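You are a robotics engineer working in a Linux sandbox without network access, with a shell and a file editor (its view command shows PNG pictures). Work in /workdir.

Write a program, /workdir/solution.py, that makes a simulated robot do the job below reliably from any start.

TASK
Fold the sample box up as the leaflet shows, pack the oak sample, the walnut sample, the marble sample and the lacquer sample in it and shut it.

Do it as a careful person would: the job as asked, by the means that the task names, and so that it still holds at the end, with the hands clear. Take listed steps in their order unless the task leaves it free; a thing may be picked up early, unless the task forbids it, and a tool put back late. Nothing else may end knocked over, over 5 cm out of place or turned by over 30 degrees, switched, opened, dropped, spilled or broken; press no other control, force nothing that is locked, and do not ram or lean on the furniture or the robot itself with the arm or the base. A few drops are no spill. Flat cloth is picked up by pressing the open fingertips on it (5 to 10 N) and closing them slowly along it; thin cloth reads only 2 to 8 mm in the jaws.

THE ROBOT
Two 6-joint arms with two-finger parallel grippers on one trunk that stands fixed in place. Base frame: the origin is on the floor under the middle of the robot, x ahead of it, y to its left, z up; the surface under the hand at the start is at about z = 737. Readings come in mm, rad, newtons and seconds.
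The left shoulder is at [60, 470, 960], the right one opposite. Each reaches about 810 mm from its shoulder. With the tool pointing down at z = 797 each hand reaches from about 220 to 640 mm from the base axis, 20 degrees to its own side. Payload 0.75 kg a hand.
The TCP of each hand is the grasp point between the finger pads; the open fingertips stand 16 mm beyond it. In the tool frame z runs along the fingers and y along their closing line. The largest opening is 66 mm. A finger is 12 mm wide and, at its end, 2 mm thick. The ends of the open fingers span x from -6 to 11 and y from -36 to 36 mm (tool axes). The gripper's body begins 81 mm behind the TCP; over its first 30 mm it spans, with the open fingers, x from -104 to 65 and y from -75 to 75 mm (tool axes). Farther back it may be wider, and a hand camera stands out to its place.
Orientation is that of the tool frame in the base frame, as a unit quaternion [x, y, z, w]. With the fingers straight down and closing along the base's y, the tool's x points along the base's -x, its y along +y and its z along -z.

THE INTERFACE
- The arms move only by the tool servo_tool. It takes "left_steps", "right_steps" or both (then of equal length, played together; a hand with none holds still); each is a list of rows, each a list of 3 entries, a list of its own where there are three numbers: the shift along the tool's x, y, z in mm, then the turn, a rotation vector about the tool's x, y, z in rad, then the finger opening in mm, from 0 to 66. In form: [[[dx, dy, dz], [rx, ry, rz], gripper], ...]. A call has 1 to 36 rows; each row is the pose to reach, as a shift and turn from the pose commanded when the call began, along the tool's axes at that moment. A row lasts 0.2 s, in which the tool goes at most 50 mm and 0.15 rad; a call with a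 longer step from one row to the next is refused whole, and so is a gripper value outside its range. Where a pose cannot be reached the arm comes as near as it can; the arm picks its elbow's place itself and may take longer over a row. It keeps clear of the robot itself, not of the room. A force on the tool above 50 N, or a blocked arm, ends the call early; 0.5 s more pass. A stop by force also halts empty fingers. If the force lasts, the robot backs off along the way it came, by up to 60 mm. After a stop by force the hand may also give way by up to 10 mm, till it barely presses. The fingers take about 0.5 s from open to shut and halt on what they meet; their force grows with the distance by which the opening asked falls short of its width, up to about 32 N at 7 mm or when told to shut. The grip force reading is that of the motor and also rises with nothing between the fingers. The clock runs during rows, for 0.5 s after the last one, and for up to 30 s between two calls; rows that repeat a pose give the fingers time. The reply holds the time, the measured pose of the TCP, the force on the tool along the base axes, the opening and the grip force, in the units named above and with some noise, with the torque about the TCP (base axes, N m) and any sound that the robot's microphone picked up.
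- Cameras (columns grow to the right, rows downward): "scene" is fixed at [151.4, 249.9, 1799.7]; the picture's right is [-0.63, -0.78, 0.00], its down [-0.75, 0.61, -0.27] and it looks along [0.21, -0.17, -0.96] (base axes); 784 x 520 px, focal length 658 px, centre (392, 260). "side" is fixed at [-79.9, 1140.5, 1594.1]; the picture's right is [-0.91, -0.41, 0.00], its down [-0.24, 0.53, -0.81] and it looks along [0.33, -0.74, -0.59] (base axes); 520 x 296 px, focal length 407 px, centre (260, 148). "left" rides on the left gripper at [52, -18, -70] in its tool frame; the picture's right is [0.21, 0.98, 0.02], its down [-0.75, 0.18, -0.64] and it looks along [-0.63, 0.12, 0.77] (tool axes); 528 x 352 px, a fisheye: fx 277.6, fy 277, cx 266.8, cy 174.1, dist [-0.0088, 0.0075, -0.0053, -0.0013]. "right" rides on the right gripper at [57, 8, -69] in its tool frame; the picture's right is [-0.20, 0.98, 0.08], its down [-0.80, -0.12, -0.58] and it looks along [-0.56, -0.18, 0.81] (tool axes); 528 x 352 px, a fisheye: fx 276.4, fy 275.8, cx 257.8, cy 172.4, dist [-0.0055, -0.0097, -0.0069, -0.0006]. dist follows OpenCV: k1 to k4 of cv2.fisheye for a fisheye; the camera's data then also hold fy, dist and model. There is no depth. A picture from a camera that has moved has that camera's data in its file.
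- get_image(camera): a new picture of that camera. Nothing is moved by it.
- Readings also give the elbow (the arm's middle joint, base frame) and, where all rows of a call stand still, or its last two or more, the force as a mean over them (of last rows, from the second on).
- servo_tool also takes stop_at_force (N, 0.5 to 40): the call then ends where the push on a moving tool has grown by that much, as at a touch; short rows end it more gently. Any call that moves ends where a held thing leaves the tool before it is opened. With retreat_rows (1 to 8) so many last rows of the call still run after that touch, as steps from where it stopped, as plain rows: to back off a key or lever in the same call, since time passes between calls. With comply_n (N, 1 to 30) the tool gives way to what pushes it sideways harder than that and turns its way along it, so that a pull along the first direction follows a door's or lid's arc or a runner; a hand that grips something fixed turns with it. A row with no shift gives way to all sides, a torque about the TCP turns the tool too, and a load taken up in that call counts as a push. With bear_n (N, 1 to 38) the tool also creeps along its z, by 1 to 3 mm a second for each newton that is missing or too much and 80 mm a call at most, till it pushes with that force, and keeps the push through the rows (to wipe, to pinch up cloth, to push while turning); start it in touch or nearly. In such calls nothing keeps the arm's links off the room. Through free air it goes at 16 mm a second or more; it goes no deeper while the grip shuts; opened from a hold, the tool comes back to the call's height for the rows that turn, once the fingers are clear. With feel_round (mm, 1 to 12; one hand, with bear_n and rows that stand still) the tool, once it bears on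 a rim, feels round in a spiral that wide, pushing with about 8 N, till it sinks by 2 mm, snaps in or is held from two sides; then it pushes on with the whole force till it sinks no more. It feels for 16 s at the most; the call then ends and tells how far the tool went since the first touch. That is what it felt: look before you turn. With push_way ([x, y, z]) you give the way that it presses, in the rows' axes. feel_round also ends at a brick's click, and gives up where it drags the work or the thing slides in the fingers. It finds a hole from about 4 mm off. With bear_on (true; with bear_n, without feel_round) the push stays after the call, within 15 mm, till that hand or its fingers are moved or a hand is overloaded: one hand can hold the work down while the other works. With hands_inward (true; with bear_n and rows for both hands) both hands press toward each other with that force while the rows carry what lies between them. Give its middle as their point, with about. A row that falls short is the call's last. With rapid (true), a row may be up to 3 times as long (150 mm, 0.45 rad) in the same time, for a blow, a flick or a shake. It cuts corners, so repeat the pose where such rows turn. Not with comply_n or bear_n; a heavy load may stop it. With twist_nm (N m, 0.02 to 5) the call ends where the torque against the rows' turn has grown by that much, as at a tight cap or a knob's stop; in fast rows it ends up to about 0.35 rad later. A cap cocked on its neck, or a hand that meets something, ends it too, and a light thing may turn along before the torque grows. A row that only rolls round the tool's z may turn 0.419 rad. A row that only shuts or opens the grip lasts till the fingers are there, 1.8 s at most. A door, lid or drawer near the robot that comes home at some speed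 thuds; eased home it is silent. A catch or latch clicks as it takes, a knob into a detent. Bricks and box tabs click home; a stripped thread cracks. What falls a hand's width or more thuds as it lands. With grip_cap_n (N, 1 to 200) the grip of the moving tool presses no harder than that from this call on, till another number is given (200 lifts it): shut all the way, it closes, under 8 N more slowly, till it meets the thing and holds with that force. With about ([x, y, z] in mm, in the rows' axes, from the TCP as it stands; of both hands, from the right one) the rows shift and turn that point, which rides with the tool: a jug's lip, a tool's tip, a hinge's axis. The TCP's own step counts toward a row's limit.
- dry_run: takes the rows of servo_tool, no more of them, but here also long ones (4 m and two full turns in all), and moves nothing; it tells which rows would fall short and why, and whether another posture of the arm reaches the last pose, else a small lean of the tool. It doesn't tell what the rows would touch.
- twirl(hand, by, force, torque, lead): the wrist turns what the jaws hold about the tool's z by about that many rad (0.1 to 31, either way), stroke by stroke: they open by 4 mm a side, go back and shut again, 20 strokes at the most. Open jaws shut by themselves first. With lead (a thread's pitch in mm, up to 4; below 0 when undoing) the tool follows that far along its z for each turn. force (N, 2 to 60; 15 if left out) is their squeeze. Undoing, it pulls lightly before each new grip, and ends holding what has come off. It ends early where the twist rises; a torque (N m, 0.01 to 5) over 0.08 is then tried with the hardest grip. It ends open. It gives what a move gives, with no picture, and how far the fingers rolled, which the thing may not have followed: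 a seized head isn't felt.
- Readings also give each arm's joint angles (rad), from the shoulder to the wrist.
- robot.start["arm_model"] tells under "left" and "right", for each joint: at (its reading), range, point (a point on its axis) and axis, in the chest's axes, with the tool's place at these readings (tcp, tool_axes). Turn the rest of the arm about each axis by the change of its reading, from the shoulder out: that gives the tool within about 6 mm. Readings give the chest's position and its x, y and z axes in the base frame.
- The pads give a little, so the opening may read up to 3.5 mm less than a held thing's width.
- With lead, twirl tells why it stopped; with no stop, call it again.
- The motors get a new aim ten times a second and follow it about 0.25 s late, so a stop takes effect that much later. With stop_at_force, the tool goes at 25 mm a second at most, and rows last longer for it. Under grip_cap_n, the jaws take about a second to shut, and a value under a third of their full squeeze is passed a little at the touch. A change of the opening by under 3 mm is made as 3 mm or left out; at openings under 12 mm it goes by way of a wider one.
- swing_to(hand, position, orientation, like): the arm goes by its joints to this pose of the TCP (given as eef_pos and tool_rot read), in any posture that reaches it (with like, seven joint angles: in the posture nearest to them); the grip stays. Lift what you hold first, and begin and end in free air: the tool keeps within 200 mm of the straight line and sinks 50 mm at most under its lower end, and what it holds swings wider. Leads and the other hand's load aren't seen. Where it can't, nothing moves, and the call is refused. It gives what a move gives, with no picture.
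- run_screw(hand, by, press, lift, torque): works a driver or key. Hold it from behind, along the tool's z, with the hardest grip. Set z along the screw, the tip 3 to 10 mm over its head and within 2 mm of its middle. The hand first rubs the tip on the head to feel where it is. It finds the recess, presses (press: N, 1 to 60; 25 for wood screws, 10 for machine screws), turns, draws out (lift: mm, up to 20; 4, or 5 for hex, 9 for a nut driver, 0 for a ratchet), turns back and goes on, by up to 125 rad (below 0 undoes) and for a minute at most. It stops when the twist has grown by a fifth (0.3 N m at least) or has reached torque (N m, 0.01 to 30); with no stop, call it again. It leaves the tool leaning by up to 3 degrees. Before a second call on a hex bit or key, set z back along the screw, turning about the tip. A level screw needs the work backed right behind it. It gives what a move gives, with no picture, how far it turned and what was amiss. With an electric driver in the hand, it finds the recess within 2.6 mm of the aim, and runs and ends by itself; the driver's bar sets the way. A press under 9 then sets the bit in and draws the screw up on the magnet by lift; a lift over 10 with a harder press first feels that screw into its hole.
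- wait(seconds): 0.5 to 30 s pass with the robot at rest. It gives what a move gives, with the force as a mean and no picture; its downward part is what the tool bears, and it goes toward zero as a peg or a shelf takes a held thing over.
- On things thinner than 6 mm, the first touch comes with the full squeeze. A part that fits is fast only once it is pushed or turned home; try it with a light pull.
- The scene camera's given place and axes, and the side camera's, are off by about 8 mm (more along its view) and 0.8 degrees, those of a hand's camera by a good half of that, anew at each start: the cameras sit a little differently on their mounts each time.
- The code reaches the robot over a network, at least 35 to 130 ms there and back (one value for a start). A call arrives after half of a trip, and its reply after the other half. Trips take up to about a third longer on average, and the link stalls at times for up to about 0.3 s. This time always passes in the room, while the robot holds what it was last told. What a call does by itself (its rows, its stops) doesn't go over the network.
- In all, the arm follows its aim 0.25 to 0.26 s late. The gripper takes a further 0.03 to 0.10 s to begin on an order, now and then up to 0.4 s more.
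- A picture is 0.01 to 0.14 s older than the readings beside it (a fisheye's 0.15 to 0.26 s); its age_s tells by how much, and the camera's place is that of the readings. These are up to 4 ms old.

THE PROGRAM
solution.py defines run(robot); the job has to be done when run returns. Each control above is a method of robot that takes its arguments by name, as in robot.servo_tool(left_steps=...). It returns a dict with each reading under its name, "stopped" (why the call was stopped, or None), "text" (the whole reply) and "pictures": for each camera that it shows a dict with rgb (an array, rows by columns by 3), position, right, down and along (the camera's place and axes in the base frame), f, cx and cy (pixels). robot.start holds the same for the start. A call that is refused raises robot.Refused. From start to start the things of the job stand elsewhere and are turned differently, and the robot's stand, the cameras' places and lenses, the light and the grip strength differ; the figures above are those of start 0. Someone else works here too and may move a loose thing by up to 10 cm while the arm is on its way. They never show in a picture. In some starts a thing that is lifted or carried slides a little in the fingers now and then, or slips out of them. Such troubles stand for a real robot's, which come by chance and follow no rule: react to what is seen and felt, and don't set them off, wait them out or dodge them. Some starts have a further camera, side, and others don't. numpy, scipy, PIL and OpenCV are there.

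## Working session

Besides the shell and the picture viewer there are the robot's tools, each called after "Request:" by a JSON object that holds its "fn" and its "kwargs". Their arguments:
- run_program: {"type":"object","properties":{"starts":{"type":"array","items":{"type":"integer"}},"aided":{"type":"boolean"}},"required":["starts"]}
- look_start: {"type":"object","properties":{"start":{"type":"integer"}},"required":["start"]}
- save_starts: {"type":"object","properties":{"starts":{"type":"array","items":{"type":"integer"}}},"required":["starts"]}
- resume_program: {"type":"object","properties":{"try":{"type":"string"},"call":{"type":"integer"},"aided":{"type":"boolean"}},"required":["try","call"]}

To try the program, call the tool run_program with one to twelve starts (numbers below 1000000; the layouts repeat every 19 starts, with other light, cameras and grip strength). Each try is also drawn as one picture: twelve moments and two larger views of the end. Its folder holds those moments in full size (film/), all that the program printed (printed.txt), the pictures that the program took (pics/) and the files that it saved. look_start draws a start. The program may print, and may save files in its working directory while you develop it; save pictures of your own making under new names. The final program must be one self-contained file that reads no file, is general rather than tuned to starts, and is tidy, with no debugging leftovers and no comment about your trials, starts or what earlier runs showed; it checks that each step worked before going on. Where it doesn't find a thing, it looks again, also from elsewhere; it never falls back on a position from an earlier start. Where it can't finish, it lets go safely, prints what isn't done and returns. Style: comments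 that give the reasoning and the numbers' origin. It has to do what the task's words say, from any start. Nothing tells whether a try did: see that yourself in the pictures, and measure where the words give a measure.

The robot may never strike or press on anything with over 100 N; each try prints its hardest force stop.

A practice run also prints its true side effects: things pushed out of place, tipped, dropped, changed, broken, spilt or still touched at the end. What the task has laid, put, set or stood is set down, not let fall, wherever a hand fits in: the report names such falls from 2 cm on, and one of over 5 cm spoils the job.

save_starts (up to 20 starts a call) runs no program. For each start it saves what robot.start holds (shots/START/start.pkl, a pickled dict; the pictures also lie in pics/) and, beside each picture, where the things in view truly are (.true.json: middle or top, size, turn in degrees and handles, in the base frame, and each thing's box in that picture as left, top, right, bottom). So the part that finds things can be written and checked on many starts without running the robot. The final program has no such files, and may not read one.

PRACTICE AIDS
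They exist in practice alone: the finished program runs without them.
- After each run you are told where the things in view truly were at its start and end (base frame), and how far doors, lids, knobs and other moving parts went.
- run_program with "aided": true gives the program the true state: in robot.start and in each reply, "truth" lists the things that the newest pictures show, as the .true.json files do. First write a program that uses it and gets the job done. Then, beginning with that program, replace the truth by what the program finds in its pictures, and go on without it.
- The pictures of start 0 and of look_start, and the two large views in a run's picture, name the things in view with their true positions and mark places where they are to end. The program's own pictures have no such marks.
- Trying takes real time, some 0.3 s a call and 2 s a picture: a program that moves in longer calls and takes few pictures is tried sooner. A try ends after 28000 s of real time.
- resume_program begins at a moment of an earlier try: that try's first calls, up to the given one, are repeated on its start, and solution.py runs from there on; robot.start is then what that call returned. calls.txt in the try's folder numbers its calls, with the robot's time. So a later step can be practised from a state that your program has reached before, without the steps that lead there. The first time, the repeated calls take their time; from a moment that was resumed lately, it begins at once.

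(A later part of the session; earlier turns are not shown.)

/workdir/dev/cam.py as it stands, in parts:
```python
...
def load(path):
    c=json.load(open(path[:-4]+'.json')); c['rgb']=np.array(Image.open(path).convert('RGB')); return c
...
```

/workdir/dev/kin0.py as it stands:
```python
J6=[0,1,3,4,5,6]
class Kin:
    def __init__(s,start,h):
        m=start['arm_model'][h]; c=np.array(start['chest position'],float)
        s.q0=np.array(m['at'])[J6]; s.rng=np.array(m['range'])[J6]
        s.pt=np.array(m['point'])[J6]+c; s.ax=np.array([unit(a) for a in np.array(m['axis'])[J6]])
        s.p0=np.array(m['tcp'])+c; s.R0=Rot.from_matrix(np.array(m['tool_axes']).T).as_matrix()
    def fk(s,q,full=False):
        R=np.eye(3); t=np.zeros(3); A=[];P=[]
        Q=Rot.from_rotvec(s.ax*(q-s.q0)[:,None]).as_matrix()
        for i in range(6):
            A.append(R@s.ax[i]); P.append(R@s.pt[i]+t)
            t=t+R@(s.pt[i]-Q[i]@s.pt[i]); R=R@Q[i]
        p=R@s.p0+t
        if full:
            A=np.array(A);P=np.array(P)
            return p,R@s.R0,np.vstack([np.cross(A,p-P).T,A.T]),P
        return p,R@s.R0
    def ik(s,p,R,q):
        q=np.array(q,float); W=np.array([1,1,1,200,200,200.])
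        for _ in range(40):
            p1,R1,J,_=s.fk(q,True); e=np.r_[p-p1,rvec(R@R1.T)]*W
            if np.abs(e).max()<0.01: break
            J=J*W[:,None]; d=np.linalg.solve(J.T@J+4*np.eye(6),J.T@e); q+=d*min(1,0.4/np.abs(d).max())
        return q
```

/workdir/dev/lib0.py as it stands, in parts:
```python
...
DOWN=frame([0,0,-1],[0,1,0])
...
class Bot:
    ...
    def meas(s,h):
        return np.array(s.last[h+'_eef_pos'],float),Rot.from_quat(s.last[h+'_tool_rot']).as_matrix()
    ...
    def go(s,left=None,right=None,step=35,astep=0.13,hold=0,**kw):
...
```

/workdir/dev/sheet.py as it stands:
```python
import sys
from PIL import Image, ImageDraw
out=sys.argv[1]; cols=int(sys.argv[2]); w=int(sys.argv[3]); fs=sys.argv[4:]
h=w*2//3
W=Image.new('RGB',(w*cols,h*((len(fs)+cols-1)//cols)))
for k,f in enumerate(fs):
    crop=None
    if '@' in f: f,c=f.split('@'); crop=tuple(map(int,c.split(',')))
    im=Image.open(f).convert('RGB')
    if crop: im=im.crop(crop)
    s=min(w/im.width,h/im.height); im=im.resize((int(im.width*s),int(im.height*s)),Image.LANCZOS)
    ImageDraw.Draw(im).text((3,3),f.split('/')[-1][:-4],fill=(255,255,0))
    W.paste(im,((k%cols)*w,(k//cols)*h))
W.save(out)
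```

Request:
{"fn": "run_program", "kwargs": {"starts": [0,13], "aided": true}}

```text
start 0: the program ran to its end; ended at 97 s after 64 calls; force stops 0; side effects: none; picture: runs/003_start0/film.png
truly, at the start (base frame, mm): sample box middle [489.0, 228.0, 738.0], turned 12.0 degrees; oak sample middle [308.0, -141.0, 746.0], turned -9.0 degrees; sample box inside top [489.0, 229.0, 740.0], turned 12.0 degrees; walnut sample middle [508.0, -53.0, 746.0], turned 55.0 degrees; marble sample middle [348.0, -17.0, 746.0], turned -122.0 degrees; lacquer sample middle [447.0, -187.0, 746.0], turned -153.0 degrees; sample box left front ear middle [400.0, 93.0, 738.0], turned to -0.0 degrees (shut 90.0, open 0.0); sample box left side middle [376.0, 203.0, 738.0], turned to 0.0 degrees (shut 90.0, open 0.0); sample box inner wall middle [523.0, 66.0, 738.0], turned to 0.0 degrees (shut 90.0, open 0.0); sample box wall top middle [518.0, 93.0, 738.0], turned to -0.0 degrees (shut 90.0, open 0.0); sample box front wall middle [512.0, 119.0, 738.0], turned to -0.0 degrees (shut 90.0, open 0.0); sample box left back ear middle [353.0, 311.0, 738.0], turned to 0.0 degrees (shut 90.0, open 0.0); sample box back wall middle [466.0, 336.0, 738.0], turned to -0.0 degrees (shut 90.0, open 0.0)
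truly, at the end (base frame, mm): sample box middle [489.0, 228.0, 738.0], turned 12.0 degrees; oak sample middle [308.0, -141.0, 746.0], turned -9.0 degrees; sample box inside top [489.0, 229.0, 740.0], turned 12.0 degrees; walnut sample middle [508.0, -53.0, 746.0], turned 55.0 degrees; marble sample middle [348.0, -17.0, 746.0], turned -122.0 degrees; lacquer sample middle [447.0, -187.0, 746.0], turned -153.0 degrees; sample box left side middle [376.0, 203.0, 738.0], turned to 0.0 degrees (shut 90.0, open 0.0); sample box left back ear middle [353.0, 311.0, 738.0], turned to 0.0 degrees (shut 90.0, open 0.0); sample box back wall middle [466.0, 336.0, 738.0], turned to -0.0 degrees (shut 90.0, open 0.0); sample box left front ear middle [400.0, 93.0, 738.0], turned to -0.0 degrees (shut 90.0, open 0.0); sample box left lid wing middle [340.0, 420.0, 738.0], turned to 0.0 degrees (shut 90.0, open 0.0); sample box front wall middle [512.0, 119.0, 738.0], turned to -0.0 degrees (shut 90.0, open 0.0); sample box lid middle [443.0, 439.0, 738.0], turned to 0.0 degrees (shut 90.0, open 0.0); sample box right side middle [602.0, 252.0, 738.0], turned to 0.0 degrees (shut 90.0, open 0.0); sample box wall top middle [518.0, 93.0, 738.0], turned to -0.0 degrees (shut 90.0, open 0.0); sample box right back ear middle [579.0, 360.0, 738.0], turned to 0.0 degrees (shut 90.0, open 0.0)
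truly, parts that move: sample box left front ear turns from 90 (shut) to 0 (open) degrees: -0 at the start, -0 to -0 on the way, -0 at the end; sample box left side turns from 90 (shut) to 0 (open) degrees: 0 at the start, 0 to 0 on the way, 0 at the end; sample box inner wall turns from 90 (shut) to 0 (open) degrees: 0 at the start, 0 to 0 on the way, 0 at the end; sample box wall top turns from 90 (shut) to 0 (open) degrees: -0 at the start, -0 to -0 on the way, -0 at the end; sample box front wall turns from 90 (shut) to 0 (open) degrees: -0 at the start, -0 to -0 on the way, -0 at the end; sample box left back ear turns from 90 (shut) to 0 (open) degrees: 0 at the start, 0 to 0 on the way, 0 at the end; sample box back wall turns from 90 (shut) to 0 (open) degrees: -0 at the start, -0 to -0 on the way, -0 at the end; sample box right side turns from 90 (shut) to 0 (open) degrees: 0 at the start, 0 to 0 on the way, 0 at the end

start 13: the program ran to its end; ended at 98 s after 64 calls; force stops 0; side effects: none; picture: runs/003_start13/film.png
truly, at the start (base frame, mm): sample box middle [481.0, 33.0, 735.0], turned 7.0 degrees; oak sample middle [460.0, -227.0, 742.0], turned -83.0 degrees; sample box inside top [480.0, 34.0, 736.0], turned 7.0 degrees; walnut sample middle [374.0, -199.0, 742.0], turned 96.0 degrees; marble sample middle [605.0, -163.0, 742.0], turned -25.0 degrees; lacquer sample middle [304.0, -123.0, 742.0], turned -31.0 degrees; sample box inner wall middle [500.0, -131.0, 735.0], turned to 0.0 degrees (shut 90.0, open 0.0); sample box left side middle [366.0, 19.0, 735.0], turned to -0.0 degrees (shut 90.0, open 0.0); sample box left back ear middle [353.0, 128.0, 735.0], turned to 0.0 degrees (shut 90.0, open 0.0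); sample box wall top middle [497.0, -105.0, 735.0], turned to 0.0 degrees (shut 90.0, open 0.0); sample box left front ear middle [379.0, -93.0, 735.0], turned to -0.0 degrees (shut 90.0, open 0.0); sample box front wall middle [494.0, -77.0, 735.0], turned to 0.0 degrees (shut 90.0, open 0.0); sample box back wall middle [467.0, 143.0, 735.0], turned to -0.0 degrees (shut 90.0, open 0.0); sample box left lid wing middle [350.0, 238.0, 735.0], turned to 0.0 degrees (shut 90.0, open 0.0); sample box right front ear middle [609.0, -65.0, 735.0], turned to 0.0 degrees (shut 90.0, open 0.0); sample box lid middle [455.0, 247.0, 735.0], turned to 0.0 degrees (shut 90.0, open 0.0)
truly, at the end (base frame, mm): sample box middle [481.0, 33.0, 735.0], turned 7.0 degrees; oak sample middle [460.0, -227.0, 742.0], turned -83.0 degrees; sample box inside top [480.0, 34.0, 736.0], turned 7.0 degrees; walnut sample middle [374.0, -199.0, 742.0], turned 96.0 degrees; marble sample middle [605.0, -163.0, 742.0], turned -25.0 degrees; lacquer sample middle [304.0, -123.0, 742.0], turned -31.0 degrees; sample box left lid wing middle [350.0, 238.0, 735.0], turned to 0.0 degrees (shut 90.0, open 0.0); sample box lid middle [455.0, 247.0, 735.0], turned to 0.0 degrees (shut 90.0, open 0.0); sample box lid flap middle [443.0, 348.0, 735.0], turned to 0.0 degrees (shut 90.0, open 0.0); sample box back wall middle [467.0, 143.0, 735.0], turned to -0.0 degrees (shut 90.0, open 0.0); sample box left back ear middle [353.0, 128.0, 735.0], turned to 0.0 degrees (shut 90.0, open 0.0); sample box right lid wing middle [559.0, 263.0, 735.0], turned to 0.0 degrees (shut 90.0, open 0.0); sample box inner wall middle [500.0, -131.0, 735.0], turned to 0.0 degrees (shut 90.0, open 0.0); sample box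 wall top middle [497.0, -105.0, 735.0], turned to 0.0 degrees (shut 90.0, open 0.0); sample box right back ear middle [582.0, 156.0, 735.0], turned to 0.0 degrees (shut 90.0, open 0.0); sample box front wall middle [494.0, -77.0, 735.0], turned to 0.0 degrees (shut 90.0, open 0.0)
truly, parts that move: sample box inner wall turns from 90 (shut) to 0 (open) degrees: 0 at the start, 0 to 0 on the way, 0 at the end; sample box left side turns from 90 (shut) to 0 (open) degrees: -0 at the start, -0 to -0 on the way, -0 at the end; sample box left back ear turns from 90 (shut) to 0 (open) degrees: 0 at the start, 0 to 0 on the way, 0 at the end; sample box wall top turns from 90 (shut) to 0 (open) degrees: 0 at the start, 0 to 0 on the way, 0 at the end; sample box left front ear turns from 90 (shut) to 0 (open) degrees: -0 at the start, -0 to -0 on the way, -0 at the end; sample box front wall turns from 90 (shut) to 0 (open) degrees: 0 at the start, 0 to 0 on the way, 0 at the end; sample box back wall turns from 90 (shut) to 0 (open) degrees: -0 at the start, -0 to -0 on the way, -0 at the end; sample box left lid wing turns from 90 (shut) to 0 (open) degrees: 0 at the start, 0 to 0 on the way, 0 at the end
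```

```bash
cd /workdir; python3 -c "import matplotlib" ; cat > dev/plot.py <<'E'
import numpy as np, cv2
def plots(path,panels,cols=3,w=420,h=280):
    rows=(len(panels)+cols-1)//cols; im=np.full((rows*h,cols*w,3),255,np.uint8)
    C=[(200,0,0),(0,0,220),(0,150,0),(0,140,230),(180,0,180),(120,120,0),(0,0,0)]
    for k,(title,series) in enumerate(panels):
        ox,oy=(k%cols)*w,(k//cols)*h
        X=np.concatenate([s[0] for s in series]);Y=np.concatenate([s[1] for s in series])
        x0,x1,y0,y1=X.min(),X.max()+1e-9,Y.min(),Y.max()+1e-9
        f=lambda x,y:(int(ox+45+(x-x0)/(x1-x0)*(w-55)),int(oy+h-20-(y-y0)/(y1-y0)*(h-40)))
        cv2.rectangle(im,f(x0,y0),f(x1,y1),(180,180,180))
        if y0<0<y1: cv2.line(im,f(x0,0),f(x1,0),(200,200,200))
        if x0<0<x1: cv2.line(im,f(0,y0),f(0,y1),(200,200,200))
        for i,s in enumerate(series):
            pts=[f(x,y) for x,y in zip(s[0],s[1])]
            for p in pts: cv2.circle(im,p,2,C[i%7],-1)
            if len(s)>2: cv2.polylines(im,[np.array(pts)],False,C[i%7])
        T=lambda t,p:cv2.putText(im,t,p,0,0.38,(0,0,0),1,cv2.LINE_AA)
        T(title,(ox+50,oy+14));T('%.3g'%y1,(ox,oy+25));T('%.3g'%y0,(ox,oy+h-20));T('%.3g'%x0,(ox+40,oy+h-6));T('%.3g'%x1,(ox+w-45,oy+h-6))
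    cv2.imwrite(path,im)
E
cat > tmp/fr.py <<'E'
import sys; sys.path.insert(0,'dev')
exec(open('dev/lib0.py').read()); exec(open('dev/kin0.py').read())
from plot import plots
S=[[] for _ in range(6)]; S2=[[] for _ in range(3)]
for d in('runs/003_start0','runs/003_start13'):
    log,st=pickle.load(open(d+'/log.pkl','rb'))
    for h in('left','right'):
        K=Kin(st,h); qp=K.q0; D=[];E=[];fe=[];rr=[]
        for l in log:
            q=np.array(l['r'][h+'_joint angles'])[J6]
            fe.append(K.fk(q)[0]-l['r'][h+'_eef_pos'])
            qc=K.ik(*l['cmd'][h],q); D.append(q-qp);E.append(qc-q); qp=q
            rr.append(np.linalg.norm((K.fk(q,True)[3][4]-K.pt[1])[:2]))
        D=np.array(D);E=np.array(E); print(np.mean(fe,0).round(2),np.std(fe,0).round(2))
        for j in range(6): S[j].append((np.clip(D[:,j],-.06,.06),E[:,j]))
        for j in range(3): S2[j].append((np.array(rr)[abs(D[:,j])>.002],E[abs(D[:,j])>.002,j]))
plots('tmp/s.png',[(f'j{j}',S[j]) for j in range(6)]+[(f'j{j} vs reach',S2[j]) for j in range(3)])
E
python3 tmp/fr.py
```

```text
[-0.09  0.08 -0.17] [0.27 0.25 0.37]
[-0.02  0.02 -0.22] [0.27 0.27 0.31]
[ 0.09 -0.28  0.19] [0.22 0.28 0.32]
[ 0.11 -0.15  0.05] [0.24 0.24 0.27]Traceback (most recent call last):
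  File "<string>", line 1, in <module>
    import matplotlib
ModuleNotFoundError: No module named 'matplotlib'
```

View /workdir/tmp/s.png

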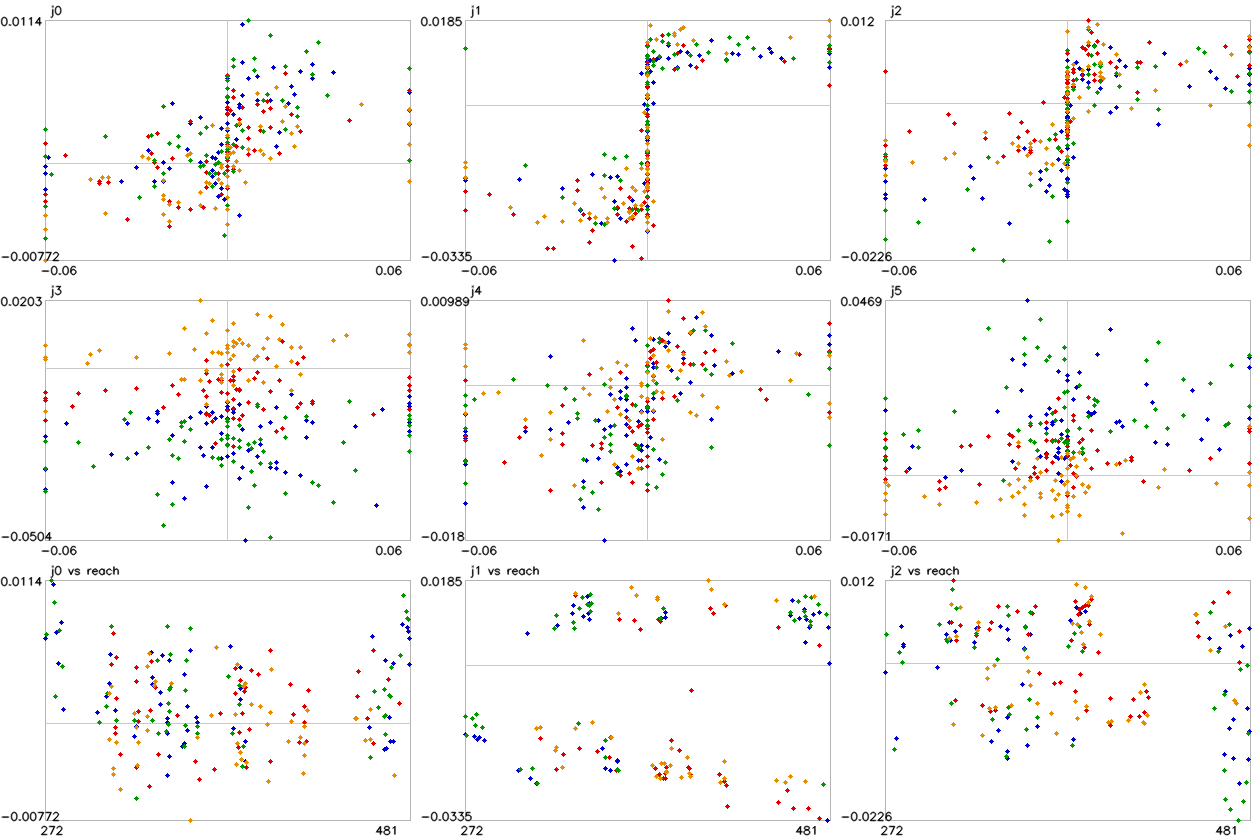

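```bash
cd /workdir; cat > tmp/fr.py <<'E'
import sys; sys.path.insert(0,'dev')
exec(open('dev/lib0.py').read()); exec(open('dev/kin0.py').read())
from plot import plots
S=[[] for _ in range(6)]; S2=[[] for _ in range(3)]; S3=[[] for _ in range(6)]
for d in('runs/003_start0','runs/003_start13'):
    log,st=pickle.load(open(d+'/log.pkl','rb'))
    for h in('left','right'):
        K=Kin(st,h); qp=K.q0; D=[];E=[];fe=[];rr=[];TA=[]
        p0=np.array(st[h+'_eef_pos']);R0=Rot.from_quat(st[h+'_tool_rot']).as_matrix(); X=DOWN@R0.T
        print(st[h+'_eef_pos'],st[h+'_tool_rot'],st[h+'_joint angles'])
        w0=p0-R0[:,2]*199.7
        for l in log:
            q=np.array(l['r'][h+'_joint angles'])[J6]
            p,R=l['cmd'][h]
            qc=K.ik(X@(p-w0)+w0,X@R,q); D.append(q-qp);E.append(qc-q); qp=q
            _,_,J,P=K.fk(q,True)
            rr.append(np.linalg.norm((P[4]-K.pt[1])[:2]))
            TA.append(J.T@np.r_[np.array(l['r'][h+'_mean force'])/1000,l['r'][h+'_wrist_torque']])
        D=np.array(D);E=np.array(E);TA=np.array(TA)
        for j in range(6): S[j].append((np.clip(D[:,j],-.06,.06),E[:,j])); S3[j].append((TA[:,j],E[:,j]))
        for j in range(3): S2[j].append((np.array(rr)[abs(D[:,j])>.002],E[abs(D[:,j])>.002,j]))
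plots('tmp/s.png',[(f'j{j}',S[j]) for j in range(6)]+[(f'j{j} vs reach',S2[j]) for j in range(3)]+[(f'j{j} vs tau',S3[j]) for j in range(6)],h=230)
E
python3 tmp/fr.py
```

```text
[274.1, 96.0, 1055.1] [0.001, 1.0, 0.006, -0.003] [1.051, 0.257, 0.0, 1.248, 0.0, 1.649, 1.049]
[382.3, -168.8, 980.8] [0.0, 1.0, -0.004, -0.005] [0.75, 0.309, 0.0, 1.421, 0.0, 1.426, 0.75]
[288.5, 33.6, 1048.4] [0.001, 1.0, 0.008, -0.003] [1.089, 0.524, 0.0, 0.853, 0.0, 1.782, 1.086]
[482.1, -336.5, 982.5] [-0.001, 1.0, -0.003, -0.005] [0.307, 0.311, 0.0, 1.41, -0.002, 1.431, 0.305]
```

View /workdir/tmp/s.png

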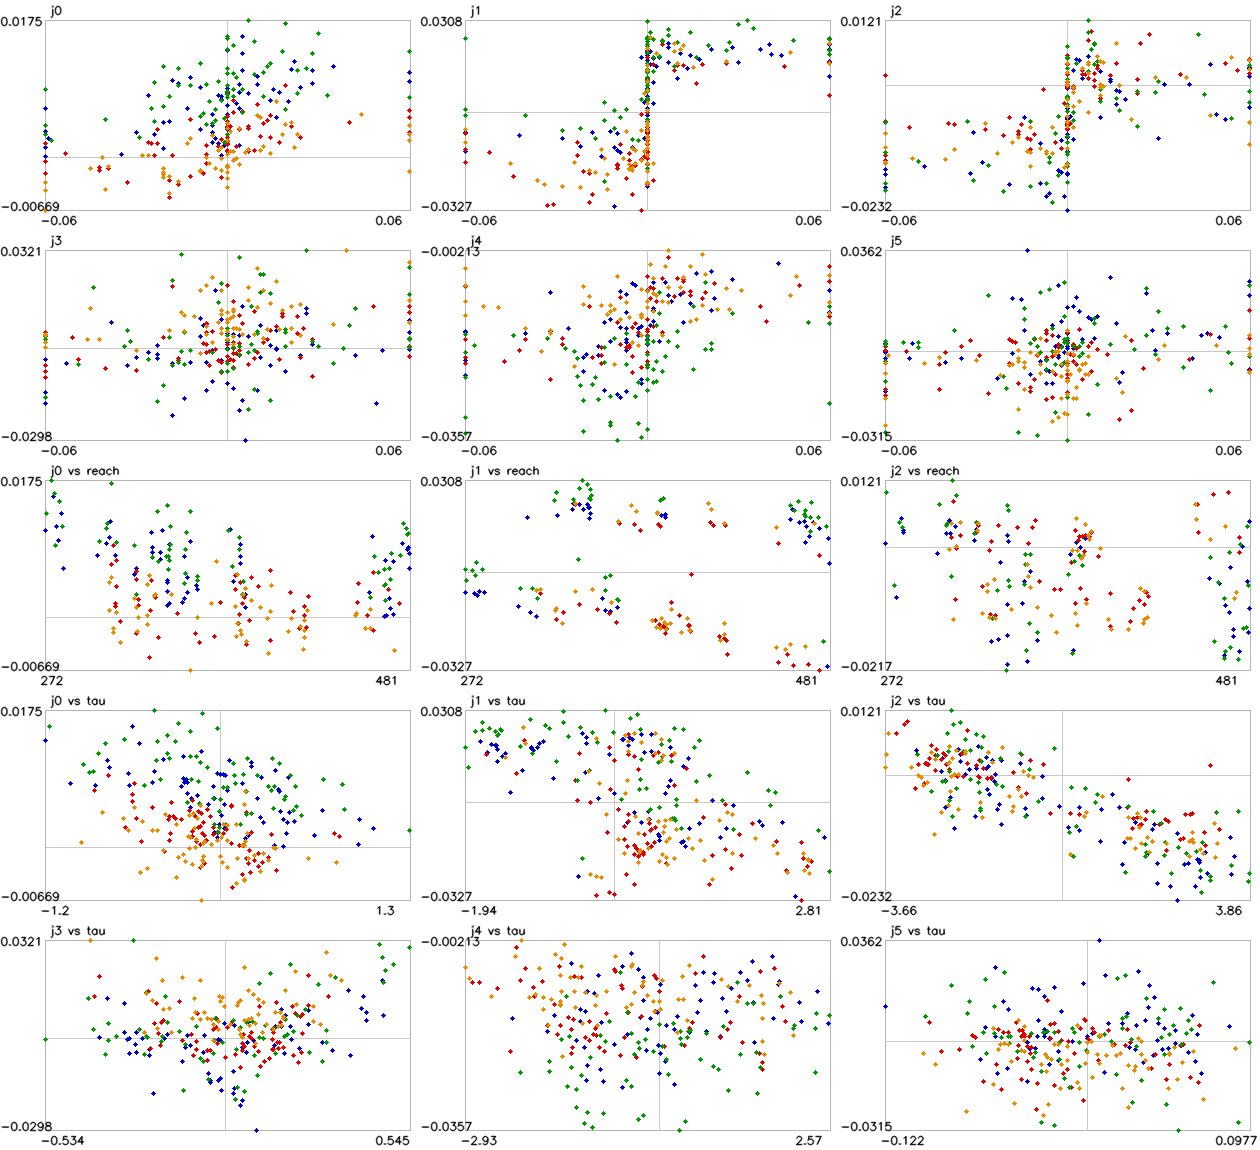

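```bash
cd /workdir; cat > dev/e2.py <<'E'
def run(robot):
    b=Bot(robot); K=Kin(robot.start,'left'); f=open('log.txt','w')
    np.set_printoptions(suppress=True,linewidth=200)
    def rec(tag):
        q=K.ik(*b.meas('left'),np.array(b.last['left_joint angles'])[J6]); q2=np.array(b.last['left_joint angles'])[J6]
        qc=K.ik(*b.cmd['left'],q)
        print(tag,b.last['t'],b.cmd['left'][0].round(0),(b.meas('left')[0]-b.cmd['left'][0]).round(1),(q2*1000).round(0).astype(int),((qc-q2)*1000).round(0).astype(int),np.round(b.last['left_force']).astype(int),file=f)
    for n in range(3):
        b.go(left=[([450,250,900],DOWN)],hold=2); rec('A')
        b.go(left=[([450,250,850],DOWN)],hold=2); rec('B')
    for n in range(2):
        b.go(left=[([450,250,850],DOWN)],hold=5); rec('hold')
    for n in range(10):
        b.go(left=[([450,250,853+3*n],DOWN)]); rec('up')
    for n in range(5):
        b.go(left=[([453+3*n,250,880],DOWN)]); rec('x')
    for n in range(6):
        b.go(left=[([462-3*n,250,880],DOWN)]); rec('-x')
E
cat dev/lib0.py dev/kin0.py dev/e2.py > solution.py
```

```text
(no output)
```

Request:
{"fn": "run_program", "kwargs": {"starts": [0], "aided": true}}

```text
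start 0: the program ran to its end; ended at 29 s after 29 calls; force stops 0; side effects: none; picture: runs/004_start0/film.png
truly, at the start (base frame, mm): sample box middle [489.0, 228.0, 738.0], turned 12.0 degrees; oak sample middle [308.0, -141.0, 746.0], turned -9.0 degrees; sample box inside top [489.0, 229.0, 740.0], turned 12.0 degrees; walnut sample middle [508.0, -53.0, 746.0], turned 55.0 degrees; marble sample middle [348.0, -17.0, 746.0], turned -122.0 degrees; lacquer sample middle [447.0, -187.0, 746.0], turned -153.0 degrees; sample box left front ear middle [400.0, 93.0, 738.0], turned to -0.0 degrees (shut 90.0, open 0.0); sample box left side middle [376.0, 203.0, 738.0], turned to 0.0 degrees (shut 90.0, open 0.0); sample box inner wall middle [523.0, 66.0, 738.0], turned to 0.0 degrees (shut 90.0, open 0.0); sample box wall top middle [518.0, 93.0, 738.0], turned to -0.0 degrees (shut 90.0, open 0.0); sample box front wall middle [512.0, 119.0, 738.0], turned to -0.0 degrees (shut 90.0, open 0.0); sample box left back ear middle [353.0, 311.0, 738.0], turned to 0.0 degrees (shut 90.0, open 0.0); sample box back wall middle [466.0, 336.0, 738.0], turned to -0.0 degrees (shut 90.0, open 0.0)
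truly, at the end (base frame, mm): sample box middle [489.0, 228.0, 738.0], turned 12.0 degrees; oak sample middle [308.0, -141.0, 746.0], turned -9.0 degrees; sample box inside top [489.0, 229.0, 740.0], turned 12.0 degrees; walnut sample middle [508.0, -53.0, 746.0], turned 55.0 degrees; marble sample middle [348.0, -17.0, 746.0], turned -122.0 degrees; lacquer sample middle [447.0, -187.0, 746.0], turned -153.0 degrees; sample box left side middle [376.0, 203.0, 738.0], turned to 0.0 degrees (shut 90.0, open 0.0); sample box back wall middle [466.0, 336.0, 738.0], turned to -0.0 degrees (shut 90.0, open 0.0); sample box left back ear middle [353.0, 311.0, 738.0], turned to 0.0 degrees (shut 90.0, open 0.0); sample box front wall middle [512.0, 119.0, 738.0], turned to -0.0 degrees (shut 90.0, open 0.0); sample box right side middle [602.0, 252.0, 738.0], turned to 0.0 degrees (shut 90.0, open 0.0); sample box left front ear middle [400.0, 93.0, 738.0], turned to -0.0 degrees (shut 90.0, open 0.0); sample box wall top middle [518.0, 93.0, 738.0], turned to -0.0 degrees (shut 90.0, open 0.0); sample box right back ear middle [579.0, 360.0, 738.0], turned to 0.0 degrees (shut 90.0, open 0.0); sample box lid middle [443.0, 439.0, 738.0], turned to 0.0 degrees (shut 90.0, open 0.0); sample box inner wall middle [523.0, 66.0, 738.0], turned to 0.0 degrees (shut 90.0, open 0.0)
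truly, parts that move: sample box left front ear turns from 90 (shut) to 0 (open) degrees: -0 at the start, -0 to -0 on the way, -0 at the end; sample box left side turns from 90 (shut) to 0 (open) degrees: 0 at the start, 0 to 0 on the way, 0 at the end; sample box inner wall turns from 90 (shut) to 0 (open) degrees: 0 at the start, 0 to 0 on the way, 0 at the end; sample box wall top turns from 90 (shut) to 0 (open) degrees: -0 at the start, -0 to -0 on the way, -0 at the end; sample box front wall turns from 90 (shut) to 0 (open) degrees: -0 at the start, -0 to -0 on the way, -0 at the end; sample box left back ear turns from 90 (shut) to 0 (open) degrees: 0 at the start, 0 to 0 on the way, 0 at the end; sample box back wall turns from 90 (shut) to 0 (open) degrees: -0 at the start, -0 to -0 on the way, -0 at the end; sample box right side turns from 90 (shut) to 0 (open) degrees: 0 at the start, 0 to 0 on the way, 0 at the end
```

```bash
cd /workdir; cat $(ls -d runs/*|tail -1)/log.txt
```

```text
A 2.8 [450. 250. 900.] [-1.5 -1.4  5.2] [ 515  384 1566    7 1189  510] [-1 11  0 -7 -8  3] [-4  1  2]
B 4.1 [450. 250. 850.] [ 1.4 -2.8  6.8] [ 515  457 1621    9 1051  510] [-1 11  8 -9 -7  3] [ 1 -2  5]
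A 5.5 [450. 250. 900.] [ -4.2   0.1 -14.4] [ 515  422 1574    9 1178  508] [ -1 -27  -8  -9   3   5] [ 0  1 -6]
B 6.8 [450. 250. 850.] [ 1.3 -2.9  6.6] [ 515  459 1623    9 1049  508] [-1  9  6 -9 -5  5] [ 1 -1  4]
A 8.2 [450. 250. 900.] [ -3.5   0.5 -15.3] [ 513  426 1573    9 1176  508] [  1 -31  -7  -9   5   5] [-1  0 -6]
B 9.5 [450. 250. 850.] [ 1.3 -2.1  6.8] [ 513  457 1623    9 1049  508] [ 1 11  6 -9 -5  5] [ 2 -1  4]
hold 11.3 [450. 250. 850.] [ 1.3 -2.1  6.8] [ 513  457 1623    9 1049  508] [ 1 11  6 -9 -5  5] [ 2 -1  3]
hold 13.0 [450. 250. 850.] [ 1.3 -2.1  6.8] [ 513  457 1623    9 1049  508] [ 1 11  6 -9 -5  5] [ 1 -2  4]
up 13.8 [450. 250. 853.] [ 1.3 -2.1  3.7] [ 513  457 1623    9 1049  508] [ 1  7  3 -9  3  5] [-1  1  1]
up 14.5 [450. 250. 856.] [ 0.1 -1.4  0.5] [ 513  457 1623    9 1058  508] [ 1  2  0 -9  2  5] [-2  1 -1]
up 15.2 [450. 250. 859.] [-1.2 -0.6 -2.4] [ 513  457 1623    9 1065  508] [ 1 -3 -3 -9  3  5] [-1  0 -1]
up 16.0 [450. 250. 862.] [-2.6  0.2 -5.2] [ 513  457 1623    9 1073  508] [ 1 -8 -6 -9  3  5] [-2  3 -2]
up 16.7 [450. 250. 865.] [-3.5  0.8 -8.1] [ 513  457 1621    9 1080  508] [  1 -13  -8  -9   4   5] [-4  2 -3]
up 17.5 [450. 250. 868.] [-3.4  0.8 -9.7] [ 513  457 1618    9 1087  508] [  1 -17  -8  -9   6   5] [-3  1 -5]
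up 18.2 [450. 250. 871.] [ -4.1   1.2 -12.2] [ 513  457 1614    9 1096  508] [  1 -22  -8  -9   5   5] [-1  1 -5]
up 19.0 [450. 250. 874.] [ -4.    0.8 -13.6] [ 513  457 1609    9 1107  508] [  1 -26  -7  -9   2   5] [-1  2 -6]
up 19.8 [450. 250. 877.] [ -5.1   1.2 -14.8] [ 513  456 1607    9 1114  508] [  1 -30  -9  -9   3   5] [ 1  0 -7]
up 20.5 [450. 250. 880.] [ -4.9   1.3 -15.5] [ 513  452 1604    9 1121  508] [  1 -30  -9  -9   4   5] [-1  0 -7]
x 21.2 [453. 250. 880.] [ -5.1   0.  -12.4] [ 513  452 1592    9 1126  506] [ -3 -22 -10  -9   5   3] [-2  0 -4]
x 22.0 [456. 250. 880.] [-5.2 -0.1 -9.5] [ 510  452 1581    9 1131  504] [ -3 -14 -13  -9   5   2] [-4  2 -4]
x 22.8 [459. 250. 880.] [-4.  -0.8 -5.4] [ 506  452 1566    9 1138  501] [ -2  -6 -11  -9   3   2] [-6  3 -3]
x 23.5 [462. 250. 880.] [-2.8 -1.2 -1.5] [ 503  452 1552    9 1141  497] [ -2   2 -10  -9   6   3] [-8  5 -2]
x 24.2 [465. 250. 880.] [-3.2 -1.3  1.5] [ 501  452 1541    9 1147  496] [ -3  10 -13  -9   5   1] [-10   5  -1]
-x 25.0 [462. 250. 880.] [ 0.5 -1.2  1.7] [ 499  452 1539    9 1147  494] [ 2  2  3 -9  0  6] [-1  0  2]
-x 25.7 [459. 250. 880.] [ 0.5  0.  -1.2] [ 499  452 1552    9 1145  496] [ 5 -6  3 -9 -4  7] [ 6 -3  1]
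-x 26.5 [456. 250. 880.] [-0.3  0.3 -5.1] [ 503  452 1566    9 1138  497] [  4 -14   2  -9  -2   9] [ 8 -3 -1]
-x 27.2 [453. 250. 880.] [-1.   0.9 -8.4] [ 506  452 1578    9 1134  501] [  4 -22   4  -9  -3   8] [10 -5 -1]
-x 28.0 [450. 250. 880.] [ -1.1   0.5 -11.3] [ 511  452 1588    9 1129  504] [  3 -30   7  -9  -4   9] [10 -5 -3]
-x 28.7 [447. 250. 880.] [ -1.1  -0.1 -10.9] [ 515  443 1599    9 1126  508] [  2 -29   8  -9  -6   8] [11 -6 -2]
```

```bash
cd /workdir; cat > tmp/fr.py <<'E'
import sys; sys.path.insert(0,'dev')
exec(open('dev/lib0.py').read()); exec(open('dev/kin0.py').read())
np.set_printoptions(suppress=True,linewidth=200,precision=4)
def grav(K,q):
    p,R,J,P=K.fk(q,True); A=J[3:].T
    M=[(0.8,0.3*P[1]+0.7*P[2],1),(0.85,0.3*P[2]+0.7*P[4],2),(0.9,p-R[:,2]*110,4)]
    g=np.zeros(6)
    for m,c,n in M:
        for j in range(n+1): g[j]+=A[j]@np.cross(c-P[j],[0,0,-9.81*m])/1000
    return g
rows=[];y=[];js=[];k=0
for d in('runs/003_start0','runs/003_start13'):
    log,st=pickle.load(open(d+'/log.pkl','rb'))
    for h in('left','right'):
        K=Kin(st,h); qp=K.q0; p0=np.array(st[h+'_eef_pos'])
        for l in log:
            q=np.array(l['r'][h+'_joint angles'])[J6]
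            p,R=l['cmd'][h]; qc=K.ik(p,R,q); D=q-qp; qp=q; E=qc-q; g=grav(K,q)
            J=K.fk(q,True)[2]; r=p-p0
            M=np.eye(6); M[:3,3:]=-np.array([[0,-r[2],r[1]],[r[2],0,-r[0]],[-r[1],r[0],0]]); X=np.linalg.solve(J,M)
            for j in range(6):
                if abs(D[j])>0.004 and l['tag']=='small':
                    a=np.zeros(24+18); a[6*k:6*k+6]=-X[j]; s=np.sign(D[j]); a[24+3*j:27+3*j]=[g[j],s,s*abs(g[j])]
                    rows.append(a);y.append(E[j]);js.append(j)
        k+=1
A=np.array(rows);y=np.array(y);js=np.array(js)
x=np.linalg.lstsq(A,y,rcond=1e-7)[0]; print(x[:24].reshape(4,6)); print(x[24:].reshape(6,3)); r=y-A@x
print([r[js==j].std().round(4) for j in range(6)])
E
python3 tmp/fr.py
```

```text
[[ 0.1106  0.9022  8.6606 -0.0209 -0.0117  0.0014]
 [ 1.7088  1.0247  8.8874  0.0148 -0.0173 -0.0008]
 [-0.0123  0.9396 11.1673 -0.0233 -0.0118  0.0011]
 [ 1.3535  0.2377  9.0841  0.0075 -0.0212 -0.0001]]
[[ 0.      0.0022  0.    ]
 [-0.0028  0.0077  0.0015]
 [-0.0018  0.0085 -0.0005]
 [-0.0135 -0.      0.0022]
 [-0.0026  0.0035 -0.001 ]
 [ 0.      0.0007  0.    ]]
[np.float64(0.0019), np.float64(0.002), np.float64(0.0033), np.float64(0.0047), np.float64(0.0035), np.float64(0.0059)]
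```

```bash
cd /workdir; cat > dev/lib1.py <<'E'
import time, pickle
import numpy as np, cv2
from scipy.spatial.transform import Rotation as Rot
np.set_printoptions(suppress=True,linewidth=200,precision=3)
rad=np.radians
def unit(v):
    v=np.asarray(v,float); return v/np.linalg.norm(v)
def rotv(v): return Rot.from_rotvec(v).as_matrix()
def rvec(R): return Rot.from_matrix(R).as_rotvec()
def Rx(a): return rotv([rad(a),0,0])
def Ry(a): return rotv([0,rad(a),0])
def Rz(a): return rotv([0,0,rad(a)])
def frame(z,y):
    z=unit(z); y=np.asarray(y,float); y=unit(y-z*(y@z)); return np.column_stack([np.cross(y,z),y,z])
DOWN=frame([0,0,-1],[0,1,0])
J6=[0,1,3,4,5,6]
TIP=np.array([0,0,16.])
class Arm:
    def __init__(s,start,h,model=None):
        s.h=h; m=(model or start['arm_model'])[h]; c=np.array(start['chest position'],float)
        s.q0=np.array(m['at'])[J6]; s.rng=np.array(m['range'])[J6]
        s.pt=np.array(m['point'])[J6]+c; s.ax=np.array([unit(a) for a in np.array(m['axis'])[J6]])
        s.p0=np.array(m['tcp'])+c; s.R0=Rot.from_matrix(np.array(m['tool_axes']).T).as_matrix()
        s.read(start); s.side=np.zeros(6); s.trim=np.zeros(6)
        s.qd=s.q.copy(); s.qc=s.q+s.lead(s.q,s.side); s.cmd=s.fk(s.qc); s.goal=(s.p,s.R); s.grip=min(66,max(0,s.width))
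    def read(s,r):
        s.p=np.array(r[s.h+'_eef_pos'],float); s.R=Rot.from_quat(r[s.h+'_tool_rot']).as_matrix()
        s.q=s.ik(s.p,s.R,np.array(r[s.h+'_joint angles'])[J6]); s.width=r[s.h+'_width']; s.F=np.array(r.get(s.h+'_mean force',r[s.h+'_force']))
    def fk(s,q,full=False):
        R=np.eye(3); t=np.zeros(3); A=[];P=[]
        Q=Rot.from_rotvec(s.ax*(q-s.q0)[:,None]).as_matrix()
        for i in range(6):
            A.append(R@s.ax[i]); P.append(R@s.pt[i]+t)
            t=t+R@(s.pt[i]-Q[i]@s.pt[i]); R=R@Q[i]
        p=R@s.p0+t
        if full:
            A=np.array(A);P=np.array(P)
            return p,R@s.R0,np.vstack([np.cross(A,p-P).T,A.T]),P
        return p,R@s.R0
    def ik(s,p,R,q):
        q=np.array(q,float); W=np.array([1,1,1,200,200,200.])
        for _ in range(40):
            p1,R1,J,_=s.fk(q,True); e=np.r_[p-p1,rvec(R@R1.T)]*W
            if np.abs(e).max()<0.02: break
            J=J*W[:,None]; d=np.linalg.solve(J.T@J+4*np.eye(6),J.T@e); q+=d*min(1,0.4/np.abs(d).max())
        return q
    def grav(s,q):
        p,R,J,P=s.fk(q,True); A=J[3:].T; g=np.zeros(6)
        for m,c,n in [(0.8,0.3*P[1]+0.7*P[2],1),(0.85,0.3*P[2]+0.7*P[4],2),(0.9,p-R[:,2]*110,4)]:
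            g[:n+1]+=(A*np.cross(c-P,[0,0,-9.81*m])).sum(1)[:n+1]/1000
        return g
    def lead(s,q,side):
        g=s.grav(q)
        return g*[0,-.0028,-.0018,-.0135,-.0026,0]+side*(np.array([.0022,.0077,.0072,.0005,.003,.0007])+abs(g)*[0,.0015,0,0,0,0])
class Bot:
    def __init__(s,robot):
        s.r=robot; s.last=robot.start; s.A={h:Arm(robot.start,h) for h in('left','right')}; s.L=s.A['left']; s.Rr=s.A['right']
        s.f=open('log.txt','w'); s.setbox()
    def T(s): return {t['name'].replace('sample box ',''):t for t in s.last.get('truth',[])}
    def setbox(s):
        T=s.T(); b=T['sample box']; s.BR=Rz(b['yaw']); s.Bp=np.array(b['centre'][:2]+[b['foot_top_z'][0]])
    def W(s,p,R,g=None,off=(0,0,0)):
        "box-frame pose of the finger tip (plus off in tool axes) -> TCP waypoint"
        R=s.BR@R; return (s.Bp+s.BR@np.array(p,float)-R@(TIP+off),R,g)
    def tip(s,h,off=(0,0,0)):
        a=s.A[h]; return s.BR.T@(a.p+a.R@(TIP+off)-s.Bp)
    def log(s,*a): print(*a,file=s.f,flush=True)
    def state(s,tag,h=None,off=(0,0,0)):
        T=s.T(); b=T.get('sample box'); ab=lambda n:''.join(w[0] for w in n.split()).upper()
        ang=' '.join(f"{ab(n)}={t['now']:.0f}" for n,t in T.items() if abs(t.get('now',0))>0.5)
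        hs=' '.join(f"{k[0]}{s.tip(k,off).round(1)} F{(s.BR.T@s.A[k].F).round(0)} w{s.A[k].width}" for k in ([h] if h else s.A))
        s.log(tag,s.n,hs,'box',(s.BR.T@(np.array(b['centre'])-s.Bp)).round(0),b['yaw'],b['tilt'],ang,s.last.get('sound','') or '')
    n=0
    def pic(s,*cams):
        for c in cams: r=s.r.get_image(camera=c); s.n+=1
        return r['pictures'][c]
    def interp(s,a,wps,step,astep):
        p,R=a.goal; g=a.grip; out=[]
        for w in wps:
            p1=p if w[0] is None else np.array(w[0],float); R1=R if w[1] is None else w[1]; g1=g if len(w)<3 or w[2] is None else w[2]
            rv=rvec(R.T@R1); n=max(1,int(np.ceil(max(np.linalg.norm(p1-p)/step,np.linalg.norm(rv)/astep))))
            for i in range(1,n+1): out.append((p+(p1-p)*i/n,R@rotv(rv*i/n),g1))
            p,R,g=p1,R1,g1
        return out
    def go(s,left=None,right=None,step=25,astep=0.10,hold=0,free=True,fix=0,**kw):
        P={h:s.interp(s.A[h],w,step,astep) for h,w in(('left',left),('right',right)) if w}
        n=max(len(v) for v in P.values())+hold
        for v in P.values(): v+=[v[-1]]*(n-len(v))
        for i in range(0,n,36):
            args={}; qb={}
            for h,v in P.items():
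                a=s.A[h]; p0,R0=a.cmd; rows=[]; qb[h]=a.q.copy(); ref=a.q.copy() if free else a.qd.copy()
                for p,R,g in v[i:i+36]:
                    a.qd=a.ik(p,R,a.qd); d=a.qd-ref; m=abs(d)>0.0015
                    a.side[m]=np.sign(d[m]); ref[m]=a.qd[m]
                    a.qc=a.qd+a.lead(a.qd,a.side)+a.trim; a.cmd=a.fk(a.qc)
                    rows.append([(R0.T@(a.cmd[0]-p0)).tolist(),rvec(R0.T@a.cmd[1]).tolist(),float(g)])
                    a.goal=(p,R); a.grip=g
                args[h+'_steps']=rows
            s.last=s.r.servo_tool(**args,**kw); s.n+=1
            for a in s.A.values(): a.read(s.last)
            first=s.last['text'].split('\n')[0]
            if not first.startswith('t:'): s.log('!!',first)
            for l in s.last['text'].split('\n')[1:]:
                if not l.startswith(('t:','left_','right_','chest','left joints','right joints')): s.log('!!',l)
            if s.last['stopped']: return False
            if free:
                for h in P:
                    a=s.A[h]; a.trim+=np.clip(a.qd-a.q,-.01,.01)*0.8
        for k in range(fix):
            bad={h:[(None,None)] for h in P if np.linalg.norm(s.A[h].p-s.A[h].goal[0])>0.9}
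            if not bad: break
            s.go(**bad)
        return True
E
cat > dev/e3.py <<'E'
def run(robot):
    b=Bot(robot); W=b.W
    # look at the left gripper with the right camera
    b.go(left=[W([0,120,120],DOWN,30)],right=[W([0,-60,160],frame([0,1,-0.75],[-1,0,0]) if 0 else Rz(90)@Ry(-45)@DOWN,66)],fix=3); b.state('a')
    b.pic('right')
    b.go(left=[W([0,120,120],Rz(-90)@DOWN,30)],fix=3); b.state('b'); b.pic('right')
    Rt=Ry(-30)@Rz(-90)@DOWN; off=np.array([0,-35,0]); b.log(Rt)
    b.go(left=[W([-150,20,60],Rt,66,off)],right=[W([0,-100,100],Rz(90)@Ry(-35)@DOWN,66)]); 
    b.go(left=[W([-150,20,10],Rt,66,off)],right=[W([20,-60,15],Rz(90)@Ry(-35)@DOWN,66)],fix=3); b.state('c','left',off); b.state('c','right')
    b.go(right=[W([20,-60,-10],Rz(90)@Ry(-35)@DOWN,66)],free=False,step=5); b.state('hold','right')
    for z in(6,3,0,-3,-6):
        b.go(left=[W([-150,20,z],Rt,66,off)],free=False); b.state(f'z{z}','left',off)
    b.pic('left','right')
    for x in(-146,-142,-138,-135):
        b.go(left=[W([x,20,-4],Rt,66,off)],free=False); b.state(f'x{x}','left',off)
    for z in(0,4,8,12,16):
        b.go(left=[W([-134,20,z],Rt,66,off)],free=False); b.state(f'z{z}','left',off)
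    b.pic('left','right')
E
cat dev/lib1.py dev/e3.py > solution.py
cat > dev/last.sh <<'E'
ls -d /workdir/runs/*|tail -1
E
chmod +x dev/last.sh
```

```text
(no output)
```

Request:
{"fn": "run_program", "kwargs": {"starts": [13], "aided": true}}

```text
start 13: the program ran to its end; ended at 30 s after 33 calls; force stops 0; side effects: sample box is still touched; picture: runs/005_start13/film.png
truly, at the start (base frame, mm): sample box middle [481.0, 33.0, 735.0], turned 7.0 degrees; oak sample middle [460.0, -227.0, 742.0], turned -83.0 degrees; sample box inside top [480.0, 34.0, 736.0], turned 7.0 degrees; walnut sample middle [374.0, -199.0, 742.0], turned 96.0 degrees; marble sample middle [605.0, -163.0, 742.0], turned -25.0 degrees; lacquer sample middle [304.0, -123.0, 742.0], turned -31.0 degrees; sample box inner wall middle [500.0, -131.0, 735.0], turned to 0.0 degrees (shut 90.0, open 0.0); sample box left side middle [366.0, 19.0, 735.0], turned to -0.0 degrees (shut 90.0, open 0.0); sample box left back ear middle [353.0, 128.0, 735.0], turned to 0.0 degrees (shut 90.0, open 0.0); sample box wall top middle [497.0, -105.0, 735.0], turned to 0.0 degrees (shut 90.0, open 0.0); sample box left front ear middle [379.0, -93.0, 735.0], turned to -0.0 degrees (shut 90.0, open 0.0); sample box front wall middle [494.0, -77.0, 735.0], turned to 0.0 degrees (shut 90.0, open 0.0); sample box back wall middle [467.0, 143.0, 735.0], turned to -0.0 degrees (shut 90.0, open 0.0); sample box left lid wing middle [350.0, 238.0, 735.0], turned to 0.0 degrees (shut 90.0, open 0.0); sample box right front ear middle [609.0, -65.0, 735.0], turned to 0.0 degrees (shut 90.0, open 0.0); sample box lid middle [455.0, 247.0, 735.0], turned to 0.0 degrees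 (shut 90.0, open 0.0)
truly, at the end (base frame, mm): sample box middle [486.0, 38.0, 735.0], turned 6.0 degrees; oak sample middle [460.0, -227.0, 742.0], turned -83.0 degrees; sample box inside top [485.0, 39.0, 736.0], turned 6.0 degrees; walnut sample middle [374.0, -199.0, 742.0], turned 96.0 degrees; marble sample middle [605.0, -163.0, 742.0], turned -26.0 degrees; lacquer sample middle [304.0, -123.0, 742.0], turned -31.0 degrees; sample box front wall middle [498.0, -73.0, 735.0], turned to 0.0 degrees (shut 90.0, open 0.0); sample box left side middle [371.0, 25.0, 735.0], turned to 0.0 degrees (shut 90.0, open 0.0); sample box wall top middle [501.0, -100.0, 735.0], turned to -0.0 degrees (shut 90.0, open 0.0); sample box inner wall middle [504.0, -127.0, 735.0], turned to -0.0 degrees (shut 90.0, open 0.0); sample box right front ear middle [613.0, -62.0, 735.0], turned to 0.0 degrees (shut 90.0, open 0.0); sample box left back ear middle [359.0, 134.0, 735.0], turned to 0.0 degrees (shut 90.0, open 0.0); sample box right side middle [601.0, 50.0, 735.0], turned to 0.0 degrees (shut 90.0, open 0.0); sample box left front ear middle [383.0, -87.0, 735.0], turned to 0.0 degrees (shut 90.0, open 0.0); sample box back wall middle [474.0, 148.0, 735.0], turned to -0.0 degrees (shut 90.0, open 0.0); sample box right back ear middle [588.0, 160.0, 735.0], turned to 0.0 degrees (shut 90.0, open 0.0)
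truly, parts that move: sample box inner wall turns from 90 (shut) to 0 (open) degrees: 0 at the start, 0 to 0 on the way, -0 at the end; sample box left side turns from 90 (shut) to 0 (open) degrees: -0 at the start, -0 to -0 on the way, 0 at the end; sample box left back ear turns from 90 (shut) to 0 (open) degrees: 0 at the start, 0 to 0 on the way, 0 at the end; sample box wall top turns from 90 (shut) to 0 (open) degrees: 0 at the start, 0 to 0 on the way, -0 at the end; sample box left front ear turns from 90 (shut) to 0 (open) degrees: -0 at the start, -0 to -0 on the way, 0 at the end; sample box front wall turns from 90 (shut) to 0 (open) degrees: 0 at the start, 0 to 0 on the way, 0 at the end; sample box back wall turns from 90 (shut) to 0 (open) degrees: -0 at the start, -0 to -0 on the way, -0 at the end; sample box left lid wing turns from 90 (shut) to 0 (open) degrees: 0 at the start, 0 to 0 on the way, 0 at the end
```

```bash
cd /workdir; D=$(dev/last.sh); cat $D/log.txt; python3 dev/sheet.py tmp/s.png 2 660 $(ls $D/pics/*.png | grep -v 000_)
```

```text
a 4 l[  0.5 119.3 119.6] F[ 2. -3.  3.] w29.9 r[ -1.2 -60.1 158.3] F[14.  8. -2.] w66.0 box [0. 0. 2.] 7.0 0  
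b 8 l[  0.  119.3 119.5] F[ 0.  0. -4.] w29.9 r[ -1.2 -60.2 158.1] F[15.  7. -3.] w66.0 box [0. 0. 2.] 7.0 0  
[[-0.     0.866  0.5  ]
 [ 1.     0.     0.   ]
 [-0.     0.5   -0.866]]
c 14 l[-150.7   20.5    9.4] F[-3. 11.  3.] w66.0 box [0. 0. 2.] 7.0 0  
c 14 r[ 18.  -61.1  13.4] F[ 6.  4. -7.] w66.0 box [0. 0. 2.] 7.0 0  
hold 15 r[ 25.5 -56.2   5.4] F[-12.  -8.  11.] w65.8 box [3. 4. 2.] 7.0 0  
z6 16 l[-149.    18.5    7.3] F[-2.  5.  4.] w66.0 box [3. 4. 2.] 7.0 0  
z3 17 l[-149.3   19.1    3.7] F[-1.  7.  3.] w66.0 box [3. 4. 2.] 7.0 0  
z0 18 l[-149.4   19.3    1. ] F[-3.  9.  4.] w66.0 box [3. 4. 2.] 7.0 0  
z-3 19 l[-149.3   19.2   -1.2] F[-4. 11.  7.] w66.0 box [3. 4. 2.] 7.0 0  
z-6 20 l[-149.2   18.9   -1.2] F[-5. 12. 10.] w65.8 box [3. 4. 2.] 7.0 0  
x-146 23 l[-147.5   17.7   -0.9] F[-6. 12.  8.] w66.0 box [3. 4. 2.] 7.0 0  
x-142 24 l[-144.9   17.5   -1. ] F[-6. 11.  7.] w66.0 box [3. 4. 2.] 7.0 0  
x-138 25 l[-141.1   17.7   -1.1] F[-7. 12.  8.] w66.0 box [3. 4. 2.] 7.0 0  
x-135 26 l[-137.3   17.4   -1.3] F[-6. 11.  5.] w66.0 box [3. 4. 2.] 7.0 0  
z0 27 l[-132.9   17.1    2.5] F[ 1. -5. -6.] w66.0 box [6. 4. 2.] 6.0 0  
z4 28 l[-130.9   18.2    6.3] F[ 1. -2. -6.] w66.0 box [6. 4. 2.] 6.0 0  
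z8 29 l[-130.8   18.2    9.7] F[ 0. -2. -6.] w66.0 box [6. 4. 2.] 6.0 0  
z12 30 l[-130.5   17.3   14.8] F[ 2. -5. -7.] w66.0 box [6. 4. 2.] 6.0 0  
z16 31 l[-130.5   17.7   18.4] F[ 1. -3. -6.] w66.0 box [6. 4. 2.] 6.0 0  
```

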